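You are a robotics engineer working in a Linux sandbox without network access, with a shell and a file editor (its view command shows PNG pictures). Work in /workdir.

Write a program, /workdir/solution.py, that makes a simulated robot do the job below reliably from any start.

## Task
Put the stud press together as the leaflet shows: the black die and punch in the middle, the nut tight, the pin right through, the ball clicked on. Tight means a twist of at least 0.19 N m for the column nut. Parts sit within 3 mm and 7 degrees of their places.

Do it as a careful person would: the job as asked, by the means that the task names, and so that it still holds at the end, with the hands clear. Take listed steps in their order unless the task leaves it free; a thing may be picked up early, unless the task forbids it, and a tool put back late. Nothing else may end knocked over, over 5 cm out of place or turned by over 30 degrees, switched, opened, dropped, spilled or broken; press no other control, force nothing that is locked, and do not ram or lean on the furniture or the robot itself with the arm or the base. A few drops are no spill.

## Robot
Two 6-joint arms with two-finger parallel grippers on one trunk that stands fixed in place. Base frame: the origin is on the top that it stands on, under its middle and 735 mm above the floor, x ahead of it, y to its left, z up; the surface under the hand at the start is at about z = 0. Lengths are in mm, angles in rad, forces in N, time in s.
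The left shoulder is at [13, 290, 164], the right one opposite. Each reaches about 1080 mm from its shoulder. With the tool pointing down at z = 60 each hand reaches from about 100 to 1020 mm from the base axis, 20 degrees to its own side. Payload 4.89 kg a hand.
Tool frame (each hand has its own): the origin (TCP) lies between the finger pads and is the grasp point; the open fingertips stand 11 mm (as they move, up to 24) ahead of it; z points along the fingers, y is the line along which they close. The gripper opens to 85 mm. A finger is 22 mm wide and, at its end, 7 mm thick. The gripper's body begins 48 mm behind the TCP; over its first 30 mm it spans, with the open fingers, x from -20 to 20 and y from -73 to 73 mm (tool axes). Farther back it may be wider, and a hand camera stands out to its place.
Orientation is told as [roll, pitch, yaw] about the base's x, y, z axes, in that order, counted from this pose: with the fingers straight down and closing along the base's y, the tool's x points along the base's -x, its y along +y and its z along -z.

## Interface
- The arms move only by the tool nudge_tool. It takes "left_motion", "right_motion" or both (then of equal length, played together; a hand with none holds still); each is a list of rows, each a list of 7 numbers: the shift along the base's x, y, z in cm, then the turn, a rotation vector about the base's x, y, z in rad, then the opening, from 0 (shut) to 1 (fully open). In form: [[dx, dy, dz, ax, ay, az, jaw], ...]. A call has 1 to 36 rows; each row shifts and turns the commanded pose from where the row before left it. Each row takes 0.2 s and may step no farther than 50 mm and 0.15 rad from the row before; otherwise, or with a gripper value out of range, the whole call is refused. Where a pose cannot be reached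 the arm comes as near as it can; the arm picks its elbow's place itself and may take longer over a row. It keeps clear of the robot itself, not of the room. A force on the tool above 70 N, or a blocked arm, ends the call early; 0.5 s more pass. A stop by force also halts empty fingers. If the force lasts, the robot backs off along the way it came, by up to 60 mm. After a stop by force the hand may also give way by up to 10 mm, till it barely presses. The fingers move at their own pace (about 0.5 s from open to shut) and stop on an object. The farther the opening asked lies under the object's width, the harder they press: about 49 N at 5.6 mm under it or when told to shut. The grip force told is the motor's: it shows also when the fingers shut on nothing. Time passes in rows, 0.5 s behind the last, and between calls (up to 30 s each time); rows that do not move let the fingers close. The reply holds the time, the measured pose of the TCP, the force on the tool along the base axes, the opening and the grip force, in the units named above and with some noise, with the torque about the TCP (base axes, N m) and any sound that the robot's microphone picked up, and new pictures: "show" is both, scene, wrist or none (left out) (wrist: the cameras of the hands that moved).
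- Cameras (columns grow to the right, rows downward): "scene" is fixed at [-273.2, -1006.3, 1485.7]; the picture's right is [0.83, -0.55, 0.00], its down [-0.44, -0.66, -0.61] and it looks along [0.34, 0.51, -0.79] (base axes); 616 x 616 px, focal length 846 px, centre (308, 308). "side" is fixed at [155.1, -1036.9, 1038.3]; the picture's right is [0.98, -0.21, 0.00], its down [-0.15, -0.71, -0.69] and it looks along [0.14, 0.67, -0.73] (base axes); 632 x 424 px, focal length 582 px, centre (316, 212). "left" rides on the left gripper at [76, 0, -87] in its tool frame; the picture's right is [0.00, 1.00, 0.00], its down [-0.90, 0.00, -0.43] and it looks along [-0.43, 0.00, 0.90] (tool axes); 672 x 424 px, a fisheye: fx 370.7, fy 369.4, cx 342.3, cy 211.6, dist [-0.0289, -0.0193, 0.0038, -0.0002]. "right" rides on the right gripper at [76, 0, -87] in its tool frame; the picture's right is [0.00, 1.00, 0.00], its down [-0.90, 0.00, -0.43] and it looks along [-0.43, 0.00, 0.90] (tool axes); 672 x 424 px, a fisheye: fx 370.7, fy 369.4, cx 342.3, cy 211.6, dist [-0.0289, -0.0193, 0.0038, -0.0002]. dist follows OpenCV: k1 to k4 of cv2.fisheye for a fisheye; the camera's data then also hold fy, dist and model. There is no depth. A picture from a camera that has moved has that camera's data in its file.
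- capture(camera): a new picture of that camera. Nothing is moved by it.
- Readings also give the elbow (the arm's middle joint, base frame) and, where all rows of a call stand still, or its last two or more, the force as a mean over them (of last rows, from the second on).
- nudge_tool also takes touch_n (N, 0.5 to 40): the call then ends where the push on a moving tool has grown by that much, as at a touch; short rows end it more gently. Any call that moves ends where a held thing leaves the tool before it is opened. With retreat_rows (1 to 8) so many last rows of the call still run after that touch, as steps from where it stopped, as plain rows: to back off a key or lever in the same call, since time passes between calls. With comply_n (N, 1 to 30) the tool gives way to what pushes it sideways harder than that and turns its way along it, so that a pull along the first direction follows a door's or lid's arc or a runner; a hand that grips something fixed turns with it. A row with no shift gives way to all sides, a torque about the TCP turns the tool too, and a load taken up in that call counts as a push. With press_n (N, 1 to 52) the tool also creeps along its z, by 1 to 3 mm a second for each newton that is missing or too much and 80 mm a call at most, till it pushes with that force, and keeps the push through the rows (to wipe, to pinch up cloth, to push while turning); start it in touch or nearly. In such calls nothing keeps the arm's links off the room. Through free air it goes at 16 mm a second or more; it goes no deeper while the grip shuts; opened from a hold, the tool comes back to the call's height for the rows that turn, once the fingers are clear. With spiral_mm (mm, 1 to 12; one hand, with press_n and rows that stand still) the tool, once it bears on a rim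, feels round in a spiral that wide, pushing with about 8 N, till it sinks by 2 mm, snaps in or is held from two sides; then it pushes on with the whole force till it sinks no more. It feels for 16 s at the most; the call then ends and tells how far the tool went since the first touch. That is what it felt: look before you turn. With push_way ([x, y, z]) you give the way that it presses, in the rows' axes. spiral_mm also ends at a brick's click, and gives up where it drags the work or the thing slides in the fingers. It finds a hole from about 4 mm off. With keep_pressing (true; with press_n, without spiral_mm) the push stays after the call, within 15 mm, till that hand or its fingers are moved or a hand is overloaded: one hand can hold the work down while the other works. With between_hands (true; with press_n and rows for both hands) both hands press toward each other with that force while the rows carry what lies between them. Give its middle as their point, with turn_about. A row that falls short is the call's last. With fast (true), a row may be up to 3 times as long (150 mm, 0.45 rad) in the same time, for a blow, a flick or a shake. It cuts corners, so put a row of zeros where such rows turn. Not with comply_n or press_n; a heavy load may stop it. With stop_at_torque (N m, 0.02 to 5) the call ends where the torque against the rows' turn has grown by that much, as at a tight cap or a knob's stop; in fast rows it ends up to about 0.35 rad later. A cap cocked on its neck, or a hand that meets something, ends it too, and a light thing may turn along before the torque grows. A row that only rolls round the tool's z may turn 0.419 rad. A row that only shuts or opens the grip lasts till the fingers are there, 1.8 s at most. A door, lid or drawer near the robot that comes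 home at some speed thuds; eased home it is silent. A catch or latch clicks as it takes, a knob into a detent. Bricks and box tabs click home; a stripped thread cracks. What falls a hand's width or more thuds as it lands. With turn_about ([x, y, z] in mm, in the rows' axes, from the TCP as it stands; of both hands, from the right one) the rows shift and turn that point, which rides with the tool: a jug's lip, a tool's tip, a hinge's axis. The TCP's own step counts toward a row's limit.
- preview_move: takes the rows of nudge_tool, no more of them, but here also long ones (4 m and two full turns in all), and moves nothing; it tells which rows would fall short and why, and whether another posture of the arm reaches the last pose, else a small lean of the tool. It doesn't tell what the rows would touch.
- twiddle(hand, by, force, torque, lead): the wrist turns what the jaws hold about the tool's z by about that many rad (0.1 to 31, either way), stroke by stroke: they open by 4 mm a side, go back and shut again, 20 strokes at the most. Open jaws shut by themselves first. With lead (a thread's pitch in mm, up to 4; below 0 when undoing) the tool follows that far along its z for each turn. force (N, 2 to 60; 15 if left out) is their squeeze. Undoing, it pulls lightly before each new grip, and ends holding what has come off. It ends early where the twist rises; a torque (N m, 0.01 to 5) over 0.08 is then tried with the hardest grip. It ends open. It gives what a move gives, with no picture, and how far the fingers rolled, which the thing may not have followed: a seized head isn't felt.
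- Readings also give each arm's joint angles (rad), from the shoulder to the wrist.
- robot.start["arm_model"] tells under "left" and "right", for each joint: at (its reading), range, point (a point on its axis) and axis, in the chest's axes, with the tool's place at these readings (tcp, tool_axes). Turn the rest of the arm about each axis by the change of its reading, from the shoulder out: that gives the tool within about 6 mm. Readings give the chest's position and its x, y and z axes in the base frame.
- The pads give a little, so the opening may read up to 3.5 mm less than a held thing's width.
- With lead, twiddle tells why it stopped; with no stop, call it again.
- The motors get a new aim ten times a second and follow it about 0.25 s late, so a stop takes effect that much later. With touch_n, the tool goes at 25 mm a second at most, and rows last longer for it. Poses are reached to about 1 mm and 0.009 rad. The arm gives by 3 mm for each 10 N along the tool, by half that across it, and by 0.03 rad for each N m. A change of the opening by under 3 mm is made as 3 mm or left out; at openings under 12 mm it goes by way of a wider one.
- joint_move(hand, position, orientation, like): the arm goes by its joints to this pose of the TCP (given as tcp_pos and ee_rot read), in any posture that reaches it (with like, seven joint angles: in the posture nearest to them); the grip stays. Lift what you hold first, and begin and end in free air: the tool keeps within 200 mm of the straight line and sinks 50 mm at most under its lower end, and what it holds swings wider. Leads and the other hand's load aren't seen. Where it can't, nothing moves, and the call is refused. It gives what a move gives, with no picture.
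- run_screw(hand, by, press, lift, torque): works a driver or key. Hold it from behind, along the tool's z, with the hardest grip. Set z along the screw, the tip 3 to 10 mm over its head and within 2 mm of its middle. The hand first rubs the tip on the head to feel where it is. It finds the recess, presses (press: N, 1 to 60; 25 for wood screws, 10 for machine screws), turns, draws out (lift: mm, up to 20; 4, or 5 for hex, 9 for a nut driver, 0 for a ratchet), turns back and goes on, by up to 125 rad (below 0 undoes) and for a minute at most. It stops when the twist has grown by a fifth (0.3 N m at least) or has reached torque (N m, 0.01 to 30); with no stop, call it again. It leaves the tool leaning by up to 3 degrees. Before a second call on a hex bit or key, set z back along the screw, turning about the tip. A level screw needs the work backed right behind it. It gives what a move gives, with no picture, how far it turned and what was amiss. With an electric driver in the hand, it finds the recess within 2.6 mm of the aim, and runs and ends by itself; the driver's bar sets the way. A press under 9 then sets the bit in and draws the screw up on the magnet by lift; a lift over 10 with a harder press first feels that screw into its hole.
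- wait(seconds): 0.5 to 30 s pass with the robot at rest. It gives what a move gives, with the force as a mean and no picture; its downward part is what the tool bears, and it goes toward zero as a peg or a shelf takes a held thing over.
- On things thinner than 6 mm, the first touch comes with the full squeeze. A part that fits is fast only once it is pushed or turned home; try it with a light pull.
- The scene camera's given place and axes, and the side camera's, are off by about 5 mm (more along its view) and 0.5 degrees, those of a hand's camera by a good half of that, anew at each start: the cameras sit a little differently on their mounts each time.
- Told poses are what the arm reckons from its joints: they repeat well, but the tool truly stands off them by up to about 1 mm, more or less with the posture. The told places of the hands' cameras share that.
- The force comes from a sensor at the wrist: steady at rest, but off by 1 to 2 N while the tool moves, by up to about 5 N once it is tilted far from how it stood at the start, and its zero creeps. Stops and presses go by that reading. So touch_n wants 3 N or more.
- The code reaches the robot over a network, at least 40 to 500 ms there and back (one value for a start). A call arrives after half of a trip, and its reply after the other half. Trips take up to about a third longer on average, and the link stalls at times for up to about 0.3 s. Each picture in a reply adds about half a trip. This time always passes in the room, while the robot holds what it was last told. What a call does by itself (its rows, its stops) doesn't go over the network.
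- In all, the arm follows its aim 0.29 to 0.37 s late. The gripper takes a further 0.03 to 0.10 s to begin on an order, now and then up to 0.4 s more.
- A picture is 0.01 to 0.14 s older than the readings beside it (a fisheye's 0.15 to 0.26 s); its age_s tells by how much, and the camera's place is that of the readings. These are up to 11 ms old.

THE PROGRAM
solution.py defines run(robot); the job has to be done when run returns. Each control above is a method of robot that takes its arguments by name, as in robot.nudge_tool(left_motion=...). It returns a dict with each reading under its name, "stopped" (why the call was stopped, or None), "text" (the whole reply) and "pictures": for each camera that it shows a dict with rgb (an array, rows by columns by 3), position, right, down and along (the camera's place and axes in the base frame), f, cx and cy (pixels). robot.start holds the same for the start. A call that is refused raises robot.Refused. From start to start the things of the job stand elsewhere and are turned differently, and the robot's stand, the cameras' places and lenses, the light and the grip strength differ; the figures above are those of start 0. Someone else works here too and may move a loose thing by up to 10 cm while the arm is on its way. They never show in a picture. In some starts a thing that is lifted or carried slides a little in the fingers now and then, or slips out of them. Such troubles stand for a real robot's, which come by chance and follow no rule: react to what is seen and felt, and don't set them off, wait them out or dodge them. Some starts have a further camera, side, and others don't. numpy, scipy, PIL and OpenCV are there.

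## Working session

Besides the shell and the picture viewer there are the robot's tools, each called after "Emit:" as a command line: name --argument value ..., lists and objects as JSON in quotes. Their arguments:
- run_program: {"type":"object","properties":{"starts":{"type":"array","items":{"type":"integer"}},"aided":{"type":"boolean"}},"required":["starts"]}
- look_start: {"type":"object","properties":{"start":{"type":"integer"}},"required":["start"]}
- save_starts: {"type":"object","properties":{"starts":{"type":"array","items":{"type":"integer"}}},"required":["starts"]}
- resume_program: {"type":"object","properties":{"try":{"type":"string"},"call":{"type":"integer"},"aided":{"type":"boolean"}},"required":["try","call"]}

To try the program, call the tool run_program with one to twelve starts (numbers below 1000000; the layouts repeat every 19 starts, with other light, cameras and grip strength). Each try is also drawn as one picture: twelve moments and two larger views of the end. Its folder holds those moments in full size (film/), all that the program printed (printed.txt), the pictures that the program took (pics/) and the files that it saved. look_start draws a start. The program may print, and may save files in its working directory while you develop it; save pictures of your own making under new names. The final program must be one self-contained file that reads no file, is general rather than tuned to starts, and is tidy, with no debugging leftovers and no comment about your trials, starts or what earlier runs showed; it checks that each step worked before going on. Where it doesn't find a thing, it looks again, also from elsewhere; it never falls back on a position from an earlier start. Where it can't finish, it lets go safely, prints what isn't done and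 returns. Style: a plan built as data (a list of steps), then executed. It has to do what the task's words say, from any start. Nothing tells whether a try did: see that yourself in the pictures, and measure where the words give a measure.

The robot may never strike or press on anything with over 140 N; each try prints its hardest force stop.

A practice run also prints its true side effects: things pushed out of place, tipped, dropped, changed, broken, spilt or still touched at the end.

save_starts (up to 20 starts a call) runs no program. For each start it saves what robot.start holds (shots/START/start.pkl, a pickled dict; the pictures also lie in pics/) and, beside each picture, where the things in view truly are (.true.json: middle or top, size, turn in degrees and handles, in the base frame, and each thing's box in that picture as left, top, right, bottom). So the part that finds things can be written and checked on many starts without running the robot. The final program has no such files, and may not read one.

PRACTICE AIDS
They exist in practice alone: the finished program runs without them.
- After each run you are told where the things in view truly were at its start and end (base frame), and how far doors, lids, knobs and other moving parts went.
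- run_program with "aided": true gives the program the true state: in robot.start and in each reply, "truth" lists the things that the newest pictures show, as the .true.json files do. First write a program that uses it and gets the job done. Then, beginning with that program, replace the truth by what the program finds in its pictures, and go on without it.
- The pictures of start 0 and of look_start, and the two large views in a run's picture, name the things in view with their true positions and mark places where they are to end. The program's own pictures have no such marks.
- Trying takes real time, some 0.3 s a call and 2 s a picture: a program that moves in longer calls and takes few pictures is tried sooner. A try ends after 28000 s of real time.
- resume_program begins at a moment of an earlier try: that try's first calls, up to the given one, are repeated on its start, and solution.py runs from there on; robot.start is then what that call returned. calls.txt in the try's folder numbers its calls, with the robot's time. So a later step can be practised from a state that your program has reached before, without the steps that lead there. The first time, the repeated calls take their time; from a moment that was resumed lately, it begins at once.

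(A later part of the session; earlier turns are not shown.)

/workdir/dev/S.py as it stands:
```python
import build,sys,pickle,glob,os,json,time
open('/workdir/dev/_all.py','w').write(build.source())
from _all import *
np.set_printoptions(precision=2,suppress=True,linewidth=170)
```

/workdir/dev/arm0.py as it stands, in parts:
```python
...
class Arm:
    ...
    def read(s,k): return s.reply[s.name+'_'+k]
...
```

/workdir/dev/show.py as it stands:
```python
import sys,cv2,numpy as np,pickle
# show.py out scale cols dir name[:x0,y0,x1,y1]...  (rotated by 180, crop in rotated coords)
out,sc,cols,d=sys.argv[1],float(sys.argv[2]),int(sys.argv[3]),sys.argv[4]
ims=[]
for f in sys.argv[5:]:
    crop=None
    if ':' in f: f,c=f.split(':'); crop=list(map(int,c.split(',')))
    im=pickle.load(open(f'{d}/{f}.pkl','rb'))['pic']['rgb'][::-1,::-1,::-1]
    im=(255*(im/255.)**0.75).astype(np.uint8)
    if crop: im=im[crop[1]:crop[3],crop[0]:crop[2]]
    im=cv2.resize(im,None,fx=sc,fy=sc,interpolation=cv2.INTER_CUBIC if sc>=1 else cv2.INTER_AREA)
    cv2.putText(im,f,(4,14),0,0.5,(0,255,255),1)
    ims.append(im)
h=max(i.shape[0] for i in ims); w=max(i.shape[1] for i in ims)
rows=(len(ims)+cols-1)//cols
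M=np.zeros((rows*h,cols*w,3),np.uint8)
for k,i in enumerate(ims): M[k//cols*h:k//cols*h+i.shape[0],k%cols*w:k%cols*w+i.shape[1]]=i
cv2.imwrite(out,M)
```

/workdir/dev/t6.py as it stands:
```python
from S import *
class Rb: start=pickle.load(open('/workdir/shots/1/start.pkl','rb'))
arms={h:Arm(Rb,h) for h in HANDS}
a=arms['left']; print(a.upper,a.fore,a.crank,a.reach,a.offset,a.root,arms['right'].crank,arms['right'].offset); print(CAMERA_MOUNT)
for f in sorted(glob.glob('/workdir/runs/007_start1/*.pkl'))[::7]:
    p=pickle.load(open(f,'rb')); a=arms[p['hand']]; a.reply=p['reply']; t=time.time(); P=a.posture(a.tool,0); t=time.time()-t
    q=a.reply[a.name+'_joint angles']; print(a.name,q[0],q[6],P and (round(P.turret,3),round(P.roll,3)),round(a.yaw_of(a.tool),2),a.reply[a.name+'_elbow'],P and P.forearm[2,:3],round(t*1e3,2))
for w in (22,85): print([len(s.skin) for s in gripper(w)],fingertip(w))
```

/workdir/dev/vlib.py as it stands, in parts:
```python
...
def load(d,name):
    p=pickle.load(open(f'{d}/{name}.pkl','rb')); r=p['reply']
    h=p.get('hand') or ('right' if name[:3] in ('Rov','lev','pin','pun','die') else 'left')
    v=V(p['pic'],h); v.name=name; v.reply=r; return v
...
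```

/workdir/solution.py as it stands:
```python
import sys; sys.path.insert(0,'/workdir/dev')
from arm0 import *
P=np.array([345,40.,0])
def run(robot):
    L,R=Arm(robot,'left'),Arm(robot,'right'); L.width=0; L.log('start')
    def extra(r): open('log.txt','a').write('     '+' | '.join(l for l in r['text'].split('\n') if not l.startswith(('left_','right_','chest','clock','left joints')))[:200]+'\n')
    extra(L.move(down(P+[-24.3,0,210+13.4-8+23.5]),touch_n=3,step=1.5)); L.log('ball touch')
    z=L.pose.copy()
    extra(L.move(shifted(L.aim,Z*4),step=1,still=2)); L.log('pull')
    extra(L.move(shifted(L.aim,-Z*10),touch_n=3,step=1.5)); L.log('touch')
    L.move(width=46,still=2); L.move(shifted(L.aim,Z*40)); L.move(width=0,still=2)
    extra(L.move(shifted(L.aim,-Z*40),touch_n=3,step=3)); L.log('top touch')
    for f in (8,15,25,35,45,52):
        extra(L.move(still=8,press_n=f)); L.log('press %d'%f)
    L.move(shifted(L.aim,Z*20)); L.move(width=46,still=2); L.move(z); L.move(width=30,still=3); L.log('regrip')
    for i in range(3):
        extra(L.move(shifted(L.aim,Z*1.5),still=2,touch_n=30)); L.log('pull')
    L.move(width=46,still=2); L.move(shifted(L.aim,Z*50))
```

```bash
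cd /workdir; cat truth_all.txt | head -80; ls shots shots/0 shots/0/pics; ls runs/007_start1 | head -80
```

```text
== start 0 ['scene', 'right', 'left', 'side'] [551.9, 99.3, 261.7] [618.6, -441.8, 280.4] [-0.2, 0.1, 164.1]
    column nut [404.0, 350.0, 19.0] [31.0, 31.0, 15.0] 77.0 0 [11.0, 26.0] 
    edge fence [208.0, 226.0, 28.0] [172.0, 14.0, 34.0] -114.0 0 [11.0, 45.0] 
    eyelet die [222.0, -337.0, 24.0] [22.0, 22.0, 26.0] 94.0 0 [11.0, 37.0] 
    eyelet punch [389.0, -390.0, 43.0] [20.0, 20.0, 64.0] -178.0 0 [11.0, 75.0] 
    handle ball [629.0, 301.0, 15.0] [33.0, 33.0, 29.0] -58.0 0 [0.0, 29.0] 
    pivot pin [450.0, -394.0, 27.0] [21.0, 21.0, 60.0] 24.0 91 [16.0, 39.0] 
    press head [464.0, 169.0, 48.0] [140.0, 145.0, 73.0] -179.0 0 [11.0, 84.0] 
    press lever [462.0, -262.0, 58.0] [132.0, 99.0, 93.0] -32.0 0 [11.0, 104.0] 
    return spring [261.0, -342.0, 23.0] [17.0, 17.0, 24.0] -19.0 0 [11.0, 35.0] 
    return spring [262.0, -455.0, 23.0] [17.0, 17.0, 24.0] 112.0 0 [11.0, 35.0] 
    return spring [287.0, -36.0, 23.0] [17.0, 17.0, 24.0] 105.0 0 [11.0, 35.0] 
    stud die [235.0, -295.0, 26.0] [22.0, 22.0, 26.0] -90.0 0 [13.0, 39.0] 
    stud die [280.0, -155.0, 24.0] [22.0, 22.0, 26.0] 42.0 0 [11.0, 37.0] 
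    stud punch [347.0, -201.0, 43.0] [20.0, 20.0, 64.0] 8.0 0 [11.0, 75.0] 
    stud punch [355.0, -295.0, 43.0] [20.0, 20.0, 64.0] -90.0 0 [11.0, 75.0] 
    thick washer [330.0, 285.0, 23.0] [34.0, 34.0, 7.0] -90.0 0 [19.0, 26.0] 
== start 1 ['scene', 'right', 'left', 'side'] [587.6, 179.9, 283.3] [510.5, -233.4, 363.2] [-0.1, -0.0, 164.0]
    column nut [442.0, 404.0, 19.0] [31.0, 31.0, 15.0] -166.0 0 [11.0, 26.0] 
    edge fence [208.0, 159.0, 28.0] [172.0, 14.0, 34.0] 79.0 0 [11.0, 45.0] 
    eyelet die [241.0, -283.0, 24.0] [22.0, 22.0, 26.0] 61.0 0 [11.0, 37.0] 
    eyelet punch [375.0, -270.0, 43.0] [20.0, 20.0, 64.0] -19.0 0 [11.0, 75.0] 
    handle ball [507.0, 363.0, 26.0] [33.0, 33.0, 29.0] -166.0 0 [11.0, 40.0] 
    pivot pin [449.0, -294.0, 27.0] [21.0, 21.0, 60.0] 24.0 91 [16.0, 39.0] 
    press head [373.0, 245.0, 48.0] [140.0, 145.0, 73.0] 73.0 0 [11.0, 84.0] 
    press lever [467.0, -170.0, 58.0] [132.0, 99.0, 93.0] -90.0 0 [11.0, 104.0] 
    return spring [208.0, 46.0, 23.0] [17.0, 17.0, 24.0] 169.0 0 [11.0, 35.0] 
    return spring [220.0, -240.0, 23.0] [17.0, 17.0, 24.0] 12.0 0 [11.0, 35.0] 
    return spring [505.0, -297.0, 23.0] [17.0, 17.0, 24.0] 52.0 0 [11.0, 35.0] 
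    stud die [235.0, -195.0, 26.0] [22.0, 22.0, 26.0] -90.0 0 [13.0, 39.0] 
    stud die [291.0, -60.0, 24.0] [22.0, 22.0, 26.0] 3.0 0 [11.0, 37.0] 
    stud punch [328.0, -97.0, 43.0] [20.0, 20.0, 64.0] 96.0 0 [11.0, 75.0] 
    stud punch [355.0, -195.0, 43.0] [20.0, 20.0, 64.0] -90.0 0 [11.0, 75.0] 
    thick washer [330.0, 385.0, 23.0] [34.0, 34.0, 7.0] -90.0 0 [19.0, 26.0] 
== start 2 ['scene', 'right', 'left', 'side'] [561.0, 11.2, 332.8] [581.5, -467.9, 330.8] [-0.0, 0.2, 164.0]
    column nut [392.0, 317.0, 19.0] [31.0, 31.0, 15.0] 2.0 0 [11.0, 26.0] 
    edge fence [89.0, 92.0, 17.0] [172.0, 14.0, 34.0] -79.0 0 [0.0, 34.0] 
    eyelet die [190.0, -343.0, 24.0] [22.0, 22.0, 26.0] -81.0 0 [11.0, 37.0] 
    eyelet punch [282.0, -309.0, 43.0] [20.0, 20.0, 64.0] -20.0 0 [11.0, 75.0] 
    handle ball [477.0, 330.0, 26.0] [33.0, 33.0, 29.0] 149.0 0 [11.0, 40.0] 
    pivot pin [399.0, -344.0, 27.0] [21.0, 21.0, 60.0] 24.0 91 [16.0, 39.0] 
    press head [364.0, 205.0, 48.0] [140.0, 145.0, 73.0] -90.0 0 [11.0, 84.0] 
    press lever [409.0, -219.0, 58.0] [132.0, 99.0, 93.0] -90.0 0 [11.0, 104.0] 
    return spring [215.0, -72.0, 23.0] [17.0, 17.0, 24.0] 138.0 0 [11.0, 35.0] 
    return spring [357.0, -450.0, 8.0] [17.0, 17.0, 24.0] 177.0 90 [-3.0, 19.0] 
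    return spring [474.0, -94.0, 23.0] [17.0, 17.0, 24.0] 61.0 0 [11.0, 35.0] 
    stud die [185.0, -180.0, 26.0] [22.0, 22.0, 26.0] -90.0 0 [13.0, 39.0] 
    stud die [194.0, -266.0, 24.0] [22.0, 22.0, 26.0] -147.0 0 [11.0, 37.0] 
    stud punch [279.0, -157.0, 43.0] [20.0, 20.0, 64.0] 70.0 0 [11.0, 75.0] 
    stud punch [305.0, -245.0, 43.0] [20.0, 20.0, 64.0] -90.0 0 [11.0, 75.0] 
    thick washer [280.0, 335.0, 23.0] [34.0, 34.0, 7.0] -90.0 0 [19.0, 26.0] 
== start 3 ['scene', 'right', 'left', 'side'] [543.3, 138.7, 310.3] [553.0, -470.8, 273.2] [0.0, 0.1, 164.1]
    column nut [463.0, 383.0, 8.0] [31.0, 31.0, 15.0] 26.0 0 [0.0, 15.0] 
    edge fence [189.0, 286.0, 26.0] [172.0, 14.0, 34.0] 162.0 6 [0.0, 53.0] 
    eyelet die [269.0, -379.0, 24.0] [22.0, 22.0, 26.0] 102.0 0 [11.0, 37.0] 
    eyelet punch [314.0, -339.0, 43.0] [20.0, 20.0, 64.0] 176.0 0 [11.0, 75.0] 
    handle ball [519.0, 350.0, 26.0] [33.0, 33.0, 29.0] -112.0 0 [11.0, 40.0] 
    pivot pin [449.0, -394.0, 27.0] [21.0, 21.0, 60.0] 24.0 91 [16.0, 39.0] 
    press head [414.0, 155.0, 48.0] [140.0, 145.0, 73.0] -90.0 0 [11.0, 84.0] 
    press lever [467.0, -270.0, 58.0] [132.0, 99.0, 93.0] -90.0 0 [11.0, 104.0] 
    return spring [210.0, -65.0, 23.0] [17.0, 17.0, 24.0] -132.0 0 [11.0, 35.0] 
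    return spring [422.0, -492.0, 12.0] [17.0, 17.0, 24.0] 75.0 0 [0.0, 24.0] 
    return spring [508.0, -412.0, 23.0] [17.0, 17.0, 24.0] 152.0 0 [11.0, 35.0] 
    stud die [243.0, -325.0, 20.0] [22.0, 22.0, 26.0] -95.0 64 [3.0, 38.0] 
    stud die [257.0, -159.0, 24.0] [22.0, 22.0, 26.0] 81.0 0 [11.0, 37.0] 
    stud punch [355.0, -295.0, 43.0] [20.0, 20.0, 64.0] -90.0 0 [11.0, 75.0] 
    stud punch [355.0, -230.0, 43.0] [20.0, 20.0, 64.0] -90.0 0 [11.0, 75.0] 
    thick washer [330.0, 285.0, 23.0] [34.0, 34.0, 7.0] -90.0 0 [19.0, 26.0] 
== start 4 ['scene', 'right', 'left', 'side'] [552.1, 94.6, 311.9] [500.5, -370.4, 293.3] [-0.2, 0.0, 164.1]
    column nut [429.0, 423.0, 10.0] [31.0, 31.0, 15.0] 161.0 17 [-3.0, 23.0] 
    edge fence [156.0, 181.0, 17.0] [172.0, 14.0, 34.0] -118.0 0 [0.0, 34.0] 
    eyelet die [331.0, -329.0, 24.0] [22.0, 22.0, 26.0] -77.0 0 [11.0, 37.0] 
    eyelet punch [385.0, -335.0, 43.0] [20.0, 20.0, 64.0] -142.0 0 [11.0, 75.0] 
    handle ball [591.0, 290.0, 15.0] [33.0, 33.0, 29.0] -5.0 77 [-9.0, 40.0] 
    pivot pin [450.0, -344.0, 27.0] [21.0, 21.0, 60.0] 24.0 91 [16.0, 39.0] 
    press head [414.0, 205.0, 48.0] [140.0, 145.0, 73.0] -90.0 0 [11.0, 84.0] 
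    press lever [559.0, -316.0, 53.0] [132.0, 99.0, 93.0] -165.0 11 [-8.0, 115.0] 
    return spring [289.0, -152.0, 23.0] [17.0, 17.0, 24.0] 14.0 0 [11.0, 35.0] 
    return spring [446.0, -439.0, 12.0] [17.0, 17.0, 24.0] 65.0 0 [0.0, 24.0] 
    return spring [525.0, -414.0, 23.0] [17.0, 17.0, 24.0] -115.0 0 [11.0, 35.0] 
shots:
0
1
10
11
12
13
14
15
16
17
18
2
3
4
5
6
7
8
9

shots/0:
pics
start.pkl

shots/0/pics:
000_left.json
000_left.png
000_left.true.json
000_right.json
000_right.png
000_right.true.json
000_scene.json
000_scene.png
000_scene.true.json
000_side.json
000_side.png
000_side.true.json
Lb0.pkl
Lb1.pkl
Lb2.pkl
Lb3.pkl
Lb4.pkl
Lb5.pkl
Lb6.pkl
Lb7.pkl
Rb0.pkl
Rb1.pkl
Rb2.pkl
Rb3.pkl
Rb4.pkl
Rb5.pkl
Rb6.pkl
Rb7.pkl
ball0.pkl
ball1.pkl
calls.txt
die0.pkl
die1.pkl
die2.pkl
fence0.pkl
fence1.pkl
fence2.pkl
film
film.png
grip22_0.pkl
grip22_1.pkl
grip85_0.pkl
grip85_1.pkl
head0.pkl
head1.pkl
head2.pkl
head3.pkl
head4.pkl
head5.pkl
lever0.pkl
lever1.pkl
lever2.pkl
lever3.pkl
lever4.pkl
nut0.pkl
nut1.pkl
pics
pin0.pkl
pin1.pkl
pin2.pkl
printed.txt
punch0.pkl
punch1.pkl
punch2.pkl
roomB.pkl
roomF.pkl
roomL.pkl
roomR.pkl
roomS.pkl
solution.py
washer0.pkl
washer1.pkl
```

View /workdir/start0/pics/000_scene.png

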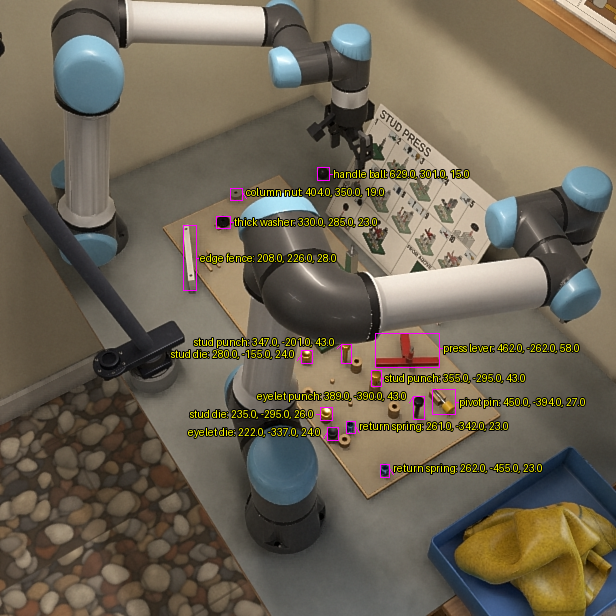

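```bash
cd /workdir; cat truth_list.py; python3 - <<'E'
import re
L=open('truth_all.txt').read().split('== start ')[1:]
for blk in L:
    lines=blk.strip().split('\n'); n=lines[0].split()[0]
    items=[]
    for l in lines[1:]:
        m=re.match(r'\s*([a-z ]+) \[(.*?)\] \[(.*?)\] (\S+) (\S+)',l)
        p=[int(float(x)) for x in m.group(2).split(',')]
        items.append((m.group(1),p,int(float(m.group(4))),int(m.group(5))))
    w=[i for i in items if 'washer' in i[0]][0][1]; o=(w[0]+15,w[1]-345)
    ab={'column nut':'nut','edge fence':'fen','eyelet die':'Kd','eyelet punch':'Kp','handle ball':'ball','pivot pin':'pin','press head':'head','press lever':'lev','return spring':'s','stud die':'d','stud punch':'p'}
    print(n,o,' '.join(f"{ab[a]}({p[0]},{p[1]},{p[2]}"+(f";y{y}" if ab[a] in('fen','head','lev') else '')+(f";T{t}" if t else '')+')' for a,p,y,t in items if a in ab and a!='pivot pin'))
E
```

```text
import json,glob,sys,pickle
for s in range(19):
    seen={}
    for f in sorted(glob.glob(f'shots/{s}/pics/*.true.json')):
        for t in json.load(open(f))['things']:
            seen[(t['name'],tuple(t['centre']))]=t
    d=pickle.load(open(f'shots/{s}/start.pkl','rb'))
    print('== start',s,list(d['pictures']),d['left_tcp_pos'],d['right_tcp_pos'],d['chest position'])
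    for k in sorted(seen):
        t=seen[k]
        print('   ',t['name'],t['centre'],t['size'],t['yaw'],t['tilt'],t['foot_top_z'],{a:b for a,b in t.items() if a not in('name','centre','size','yaw','tilt','foot_top_z','box')} or '')
0 (345, -60) nut(404,350,19) fen(208,226,28;y-114) Kd(222,-337,24) Kp(389,-390,43) ball(629,301,15) head(464,169,48;y-179) lev(462,-262,58;y-32) s(261,-342,23) s(262,-455,23) s(287,-36,23) d(235,-295,26) d(280,-155,24) p(347,-201,43) p(355,-295,43)
1 (345, 40) nut(442,404,19) fen(208,159,28;y79) Kd(241,-283,24) Kp(375,-270,43) ball(507,363,26) head(373,245,48;y73) lev(467,-170,58;y-90) s(208,46,23) s(220,-240,23) s(505,-297,23) d(235,-195,26) d(291,-60,24) p(328,-97,43) p(355,-195,43)
2 (295, -10) nut(392,317,19) fen(89,92,17;y-79) Kd(190,-343,24) Kp(282,-309,43) ball(477,330,26) head(364,205,48;y-90) lev(409,-219,58;y-90) s(215,-72,23) s(357,-450,8;T90) s(474,-94,23) d(185,-180,26) d(194,-266,24) p(279,-157,43) p(305,-245,43)
3 (345, -60) nut(463,383,8) fen(189,286,26;y162;T6) Kd(269,-379,24) Kp(314,-339,43) ball(519,350,26) head(414,155,48;y-90) lev(467,-270,58;y-90) s(210,-65,23) s(422,-492,12) s(508,-412,23) d(243,-325,20;T64) d(257,-159,24) p(355,-295,43) p(355,-230,43)
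4 (345, -10) nut(429,423,10;T17) fen(156,181,17;y-118) Kd(331,-329,24) Kp(385,-335,43) ball(591,290,15;T77) head(414,205,48;y-90) lev(559,-316,53;y-165;T11) s(289,-152,23) s(446,-439,12) s(525,-414,23) d(235,-245,26) d(235,-180,26) p(355,-245,43) p(355,-180,43)
5 (345, -60) nut(386,307,19) fen(225,138,28;y26) Kd(218,-334,20;T65) Kp(405,-370,43) ball(492,398,14;T141) head(414,155,48;y-90) lev(456,-233,58;y177) s(377,-445,23) s(512,-414,23) s(547,-391,12) d(235,-295,26) d(235,-230,26) p(349,-318,43) p(355,-230,43)
6 (345, -60) nut(445,323,19) fen(233,98,28;y100) Kd(262,-382,24) Kp(348,-343,43) ball(604,297,15;T77) head(352,160,48;y102) lev(467,-270,58;y-90) s(275,-447,23) s(391,-262,23) s(534,-386,23) d(264,-298,24) d(279,-180,24) p(345,-204,43) p(355,-295,43)
7 (295, -10) nut(346,359,19) fen(111,69,7;y-85;T90) Kd(142,-265,13) Kp(321,-282,43) ball(465,353,26) head(400,186,48;y85) lev(417,-220,58;y-90) s(135,-55,8;T90) s(447,-378,23) s(469,22,23) d(147,-128,13) d(210,-228,20;T65) p(232,-92,43) p(305,-245,43)
8 (345, -10) nut(387,376,19) fen(281,190,28;y-114) Kd(220,-276,22;T90) Kp(374,-297,43) ball(575,466,14;T141) head(431,229,48;y-179) lev(325,-439,57;y-81;T9) s(246,-130,23) s(293,-262,23) s(427,-150,23) d(235,-245,26) d(235,-180,26) p(355,-245,43) p(355,-180,43)
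9 (345, 40) nut(460,467,14;T54) fen(187,174,25;y60;T10) Kd(235,-260,26) Kp(388,-254,43) ball(616,382,15;T77) head(421,253,48;y-155) lev(467,-170,58;y-90) s(245,-58,23) s(247,-335,23) s(391,-155,23) d(235,-195,26) d(235,-130,26) p(355,-195,43) p(355,-130,43)
10 (295, -60) nut(391,371,10;T19) fen(208,57,28;y-79) Kd(258,-323,24) Kp(342,-338,43) ball(562,359,15;T77) head(395,154,48;y-31) lev(417,-270,58;y-90) s(313,-490,12) s(380,-452,23) s(470,-98,23) d(185,-295,26) d(185,-230,26) p(305,-295,43) p(305,-230,43)
11 (345, -10) nut(414,365,19) fen(163,295,24;y-6;T5) Kd(218,-325,24) Kp(380,-295,43) ball(491,399,26) head(414,205,48;y-90) lev(467,-220,58;y-90) s(211,-132,23) s(267,-346,23) s(273,-65,23) d(235,-245,26) d(235,-180,26) p(355,-245,43) p(355,-180,43)
12 (345, -10) nut(386,389,19) fen(182,242,25;y134;T7) Kd(193,-305,13) Kp(344,-342,43) ball(499,369,26) head(368,202,48;y-162) lev(557,-336,53;y82;T22) s(220,-390,23) s(411,-315,23) s(433,-450,8;T90) d(216,-140,24) d(251,-226,24) p(283,-113,43) p(334,-241,43)
13 (345, 90) nut(394,486,19) fen(222,211,28;y41) Kd(245,-238,20;T64) Kp(298,-180,43) ball(525,459,26) head(414,305,48;y-90) lev(465,-131,58;y-167) s(196,-254,12) s(209,-93,23) s(337,-313,23) d(235,-145,26) d(255,-54,20;T64) p(287,-20,43) p(355,-145,43)
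14 (345, -10) nut(469,423,10;T18) fen(176,191,25;y0;T6) Kd(262,-340,24) Kp(355,-310,43) ball(584,391,14;T141) head(443,202,48;y-68) lev(467,-220,58;y-90) s(233,40,23) s(398,-400,23) s(406,-328,23) d(266,-234,20;T64) d(282,-142,24) p(332,-161,43) p(344,-262,43)
15 (295, 40) nut(388,425,19) fen(103,111,23;y-41;T5) Kd(142,-217,13) Kp(293,-235,43) ball(473,430,26) head(364,255,48;y-90) lev(398,-171,58;y-98) s(157,-108,23) s(441,-300,23) s(507,-340,8;T90) d(185,-195,26) d(221,-57,24) p(305,-195,43) p(305,-130,43)
16 (345, -10) nut(470,313,19) fen(193,119,27;y172;T7) Kd(211,-309,24) Kp(310,-276,43) ball(529,244,26) head(414,205,48;y-90) lev(467,-220,58;y-90) s(253,-358,23) s(388,-170,23) s(394,-389,23) d(235,-245,26) d(235,-180,26) p(355,-245,43) p(355,-180,43)
17 (345, -10) nut(413,360,19) fen(237,159,28;y-56) Kd(191,-336,13) Kp(321,-304,43) ball(551,363,17;T20) head(379,214,48;y-91) lev(467,-220,58;y-90) s(237,-38,23) s(266,-337,23) s(404,-401,23) d(235,-245,26) d(281,-126,24) p(355,-245,43) p(369,-205,43)
18 (345, -10) nut(413,373,19) fen(176,104,7;y98;T90) Kd(262,-317,24) Kp(344,-340,43) ball(521,433,16;T50) head(439,212,48;y-65) lev(464,-200,58;y25) s(183,-341,8;T90) s(238,-147,23) s(288,-139,23) d(235,-245,26) d(236,-94,24) p(347,-141,43) p(355,-245,43)
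```

```bash
cd /workdir; mkdir -p tmp; python3 dev/show.py tmp/a.png 0.75 3 runs/007_start1 Lb0 Lb3 Rb0 Rb5 head0 lever0 die0 punch0 nut0; cat shots/0/pics/000_left.json; python3 -c "
import json;d=json.load(open('shots/0/pics/000_right.true.json'));print(json.dumps(d)[:1200])"
```

```text
{"position": [475.3, 100.3, 349.3], "right": [-0.0004, 1.0, -0.0], "down": [0.9033, 0.0004, 0.4291], "along": [0.4291, 0.0001, -0.9033], "f": 370.7, "cx": 342.3, "cy": 211.6, "fy": 369.4, "dist": [-0.0289, -0.0193, 0.0038, -0.0002], "model": "fisheye", "age_s": 0.24}{"time_s": 0.0, "things": [{"name": "edge fence", "centre": [208.0, 226.0, 28.0], "size": [172.0, 14.0, 34.0], "yaw": -114.0, "tilt": 0, "foot_top_z": [11.0, 45.0]}, {"name": "press head", "centre": [464.0, 169.0, 48.0], "size": [140.0, 145.0, 73.0], "yaw": -179.0, "tilt": 0, "foot_top_z": [11.0, 84.0], "box": [689, 42, 730, 123]}, {"name": "thick washer", "centre": [330.0, 285.0, 23.0], "size": [34.0, 34.0, 7.0], "yaw": -90.0, "tilt": 0, "foot_top_z": [19.0, 26.0]}, {"name": "stud die", "centre": [235.0, -295.0, 26.0], "size": [22.0, 22.0, 26.0], "yaw": -90.0, "tilt": 0, "foot_top_z": [13.0, 39.0]}, {"name": "return spring", "centre": [261.0, -342.0, 23.0], "size": [17.0, 17.0, 24.0], "yaw": -19.0, "tilt": 0, "foot_top_z": [11.0, 35.0], "box": [426, -175, 457, -158]}, {"name": "stud punch", "centre": [355.0, -295.0, 43.0], "size": [20.0, 20.0, 64.0], "yaw": -90.0, "tilt": 0, "foot_top_z": [11.0, 75.0], "box": [480, -133, 530, -94]}, {"name": "eyelet die", "centre": [222.0, -337.0, 24.0], "size": [22.0, 22.0, 26.0], "yaw": 94.0, "tilt": 0, "foot_top_z": [11.0, 37.0]}, {"name": "return spring", "centre": [262.0, -455.0, 23.0], "size": [17.0, 17.0, 24.0], "yaw": 112.0, "tilt": 0, "fo
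```

View /workdir/tmp/a.png

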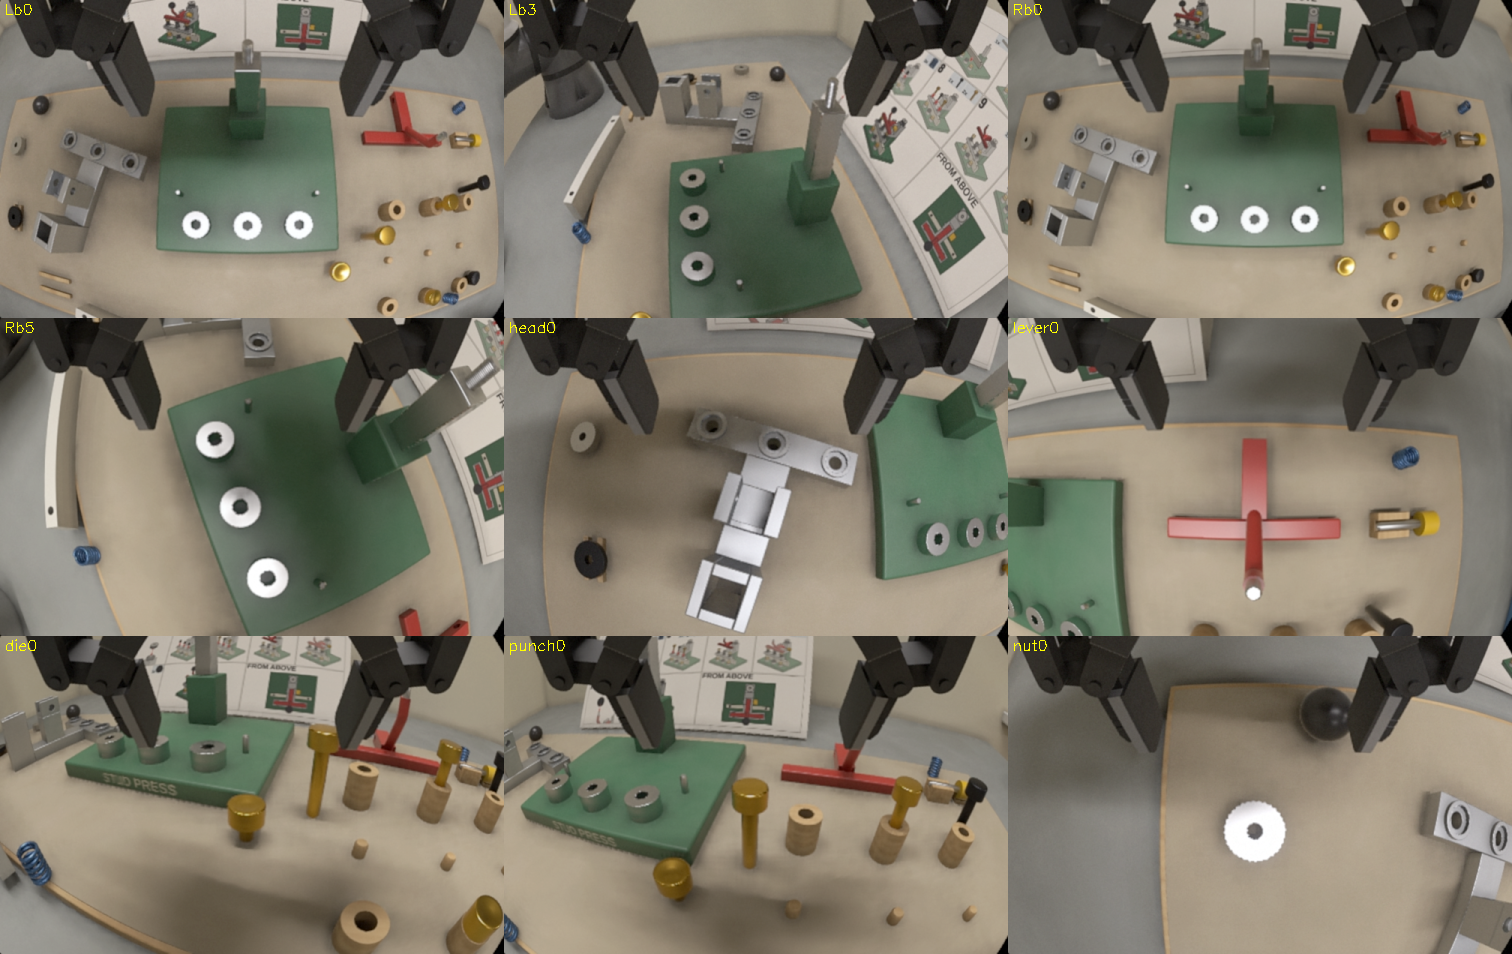

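```bash
cd /workdir/dev; python3 t6.py; python3 - <<'E'
import pickle
d=pickle.load(open('/workdir/shots/1/start.pkl','rb'))
print(d.keys()); print(d['arm_model']['left']); print(d['text'][:1500])
E
cat /workdir/runs/007_start1/solution.py | head -60
```

```text
425.0944432755037 392.01079561260764 100.02558000000003 242.04312000000002 -134.02586 [ 59.9 420.  164. ] 100.03756000000003 133.98096
[[  0.    -0.9   -0.43  76.  ]
 [  1.     0.     0.     0.  ]
 [  0.    -0.43   0.9  -87.  ]
 [  0.     0.     0.     1.  ]]
left 0.534 0.529 (-0.534, 0.528) 0.0 [92.0, 393.2, 587.0] [ 95.17 399.13 587.11] 0.51
left 0.513 0.014 (-0.512, 0.013) -0.5 [166.0, 353.1, 570.0] [168.8  358.76 570.32] 0.3
right 0.67 0.154 (0.671, -0.153) 0.5 [104.9, -375.1, 583.9] [ 109.32 -380.8   584.37] 0.27
left 0.543 -1.023 (-0.544, -1.024) -1.57 [-113.0, 516.8, 539.9] [-109.67  522.47  540.1 ] 0.27
left 0.098 0.091 (-0.098, 0.091) -0.0 [39.1, 415.0, 589.1] [ 39.88 421.96 588.62] 0.25
right 0.354 0.328 (0.353, -0.326) -0.0 [49.0, -417.1, 589.0] [  51.1  -423.24  588.97] 0.24
right -0.024 -0.019 (-0.025, 0.02) -0.0 [53.9, -412.9, 589.0] [  53.44 -419.84  589.03] 0.23
left 0.354 -3.056 None -3.41 [-88.0, 467.0, 559.9] None 0.13
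[660, 1571] 24.523520658262633
[660, 1577] 10.7390810775509
dict_keys(['stopped', 'text', 'clock', 'left_tcp_pos', 'left_ee_rot', 'left_wrist_force', 'left_wrist_torque', 'left_width', 'left_finger_force', 'left_joint angles', 'left_elbow', 'right_tcp_pos', 'right_ee_rot', 'right_wrist_force', 'right_wrist_torque', 'right_width', 'right_finger_force', 'right_joint angles', 'right_elbow', 'chest position', 'chest axes', 'pictures', 'arm_model'])
{'at': [0.19338, 0.18012, 0.0, 1.53624, 1.71566, 1.57062, 0.19373], 'range': [[-2.96706, 2.96706], [-1.65806, 1.95477], [0.0, 0.0], [0.03491, 2.86234], [-1.15192, 4.76475], [-2.96706, 2.96706], [-3.05433, 3.05433]], 'point': [[60.0, 420.0, 0.0], [33.5, 284.6, 0.0], [33.5, 284.6, 0.0], [133.4, 398.5, 418.2], [514.0, 323.9, 361.3], [489.6, 199.3, 361.3], [587.7, 180.1, 261.3]], 'axis': [[0.0, 0.0, -1.0], [0.1922, 0.9814, 0.0], [0.0, 0.0, 0.0], [0.1922, 0.9814, 0.0], [-0.1922, -0.9814, 0.0], [0.9814, -0.1922, -0.0006], [0.0006, 0.0001, 1.0]], 'slides': [False, False, False, False, False, False, False], 'tcp': [587.6, 180.1, 119.2], 'tool_axes': [[-1.0, -0.0002, 0.0006], [-0.0002, 1.0, -0.0001], [-0.0006, -0.0001, -1.0]]}
clock: 0.0
left_tcp_pos: [587.6, 179.9, 283.3]
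left_ee_rot: [0.0, 0.0, 0.0]
left_wrist_force: [0.0, 0.0, 0.0]
left_wrist_torque: [0.0, 0.0, 0.0]
left_width: 85.1
left_finger_force: 0.0
left_joint angles: [0.194, 0.18, 0.0, 1.536, 1.716, 1.571, 0.194]
left_elbow: [132.9, 397.8, 581.6]
right_tcp_pos: [510.5, -233.4, 363.2]
right_ee_rot: [0.002, -0.002, -0.004]
right_wrist_force: [0.0, 0.0, 0.0]
right_wrist_torque: [0.0, 0.0, 0.0]
right_width: 85.1
right_finger_force: 0.0
right_joint angles: [0.113, -0.056, 0.0, 1.585, 1.531, 1.569, 0.117]
right_elbow: [36.0, -416.0, 588.0]
chest position: [-0.1, -0.0, 164.0]
chest axes: [[1.0, -0.0002, 0.0], [0.0002, 1.0, 0.0], [0.0, 0.0, 1.0]]
import sys; sys.path.insert(0,'/workdir/dev')
from arm0 import *
def run(robot):
    L,R=Arm(robot,'left'),Arm(robot,'right')
    R.over(down([400,-450,330]))
    def base(A,t):
        A.snap(t+'b0',look([380,40,30],300,0,0.15))
        A.snap(t+'b1',look([400,40,60],250,0,0.7))
        A.snap(t+'b2',look([400,40,70],250,-1.4,0.7))
        A.snap(t+'b3',look([400,40,70],250,1.4,0.7))
        A.snap(t+'b4',look([350,40,40],170,0,0.5))
        A.snap(t+'b5',look([350,40,40],190,1.2,0.1))
        A.snap(t+'b6',look([458,40,150],150,0.5,0.8))
        A.snap(t+'b7',look([458,40,150],150,-0.5,0.2))
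    base(L,'L')
    for i,(y,p) in enumerate([(0,0.1),(0,0.75),(-1.57,0.75),(1.3,0.75),(2.6,0.7),(-1.0,0.3)]): L.snap('head%d'%i,look([373,245,50],190,y,p))
    for i,(y,p) in enumerate([(0,0.0),(1.4,0.8)]):
        L.snap('washer%d'%i,look([330,385,20],150,y,p)); L.snap('nut%d'%i,look([442,404,20],150,y,p)); L.snap('ball%d'%i,look([507,363,20],150,y*0.5,p))
    L.snap('fence0',look([208,159,30],200,-1.57,0.4)); L.snap('fence1',look([208,159,30],200,-0.2,-0.1)); L.snap('fence2',look([208,159,30],200,-2.6,0.5))
    L.snap('roomL',look([600,400,0],450,0.6,0.6)); L.snap('roomF',look([600,40,100],420,0,0.8));L.snap('roomS',look([620,100,100],350,-1.0,0.7)); L.snap('roomB',look([100,0,0],420,-1.6,0.3))
    L.over(down([400,420,330]))
    base(R,'R')
    for i,(y,p) in enumerate([(0,0.0),(0,0.75),(1.57,0.8),(-1.3,0.8),(0.8,0.5)]): R.snap('lever%d'%i,look([467,-170,45],180,y,p))
    for i,(y,p) in enumerate([(0,0.0),(0,0.75),(1.57,0.7)]): R.snap('pin%d'%i,look([470,-294,27],150,y,p))
    R.snap('punch0',look([328,-97,50],160,0.2,0.85)); R.snap('punch1',look([375,-270,50],160,1.2,0.85)); R.snap('punch2',look([355,-195,50],150,0,0.1))
    R.snap('die0',look([291,-60,25],160,0.3,0.9)); R.snap('die1',look([291,-60,25],140,1.3,0.2)); R.snap('die2',look([235,-240,25],150,1.57,0.7))
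    R.snap('roomR',look([450,-450,0],450,-0.6,0.6))
    # the gripper seen by the other hand
    for w in (85,22):
        for yaw in (0,1.57):
            R.over(down([400,-100,300],yaw),width=w); 
            L.snap('grip%d_%d'%(w,yaw),look([400,-100,360],330,-1.57,1.3,0.2),z=300); print(R.pose.round(3).tolist())
```

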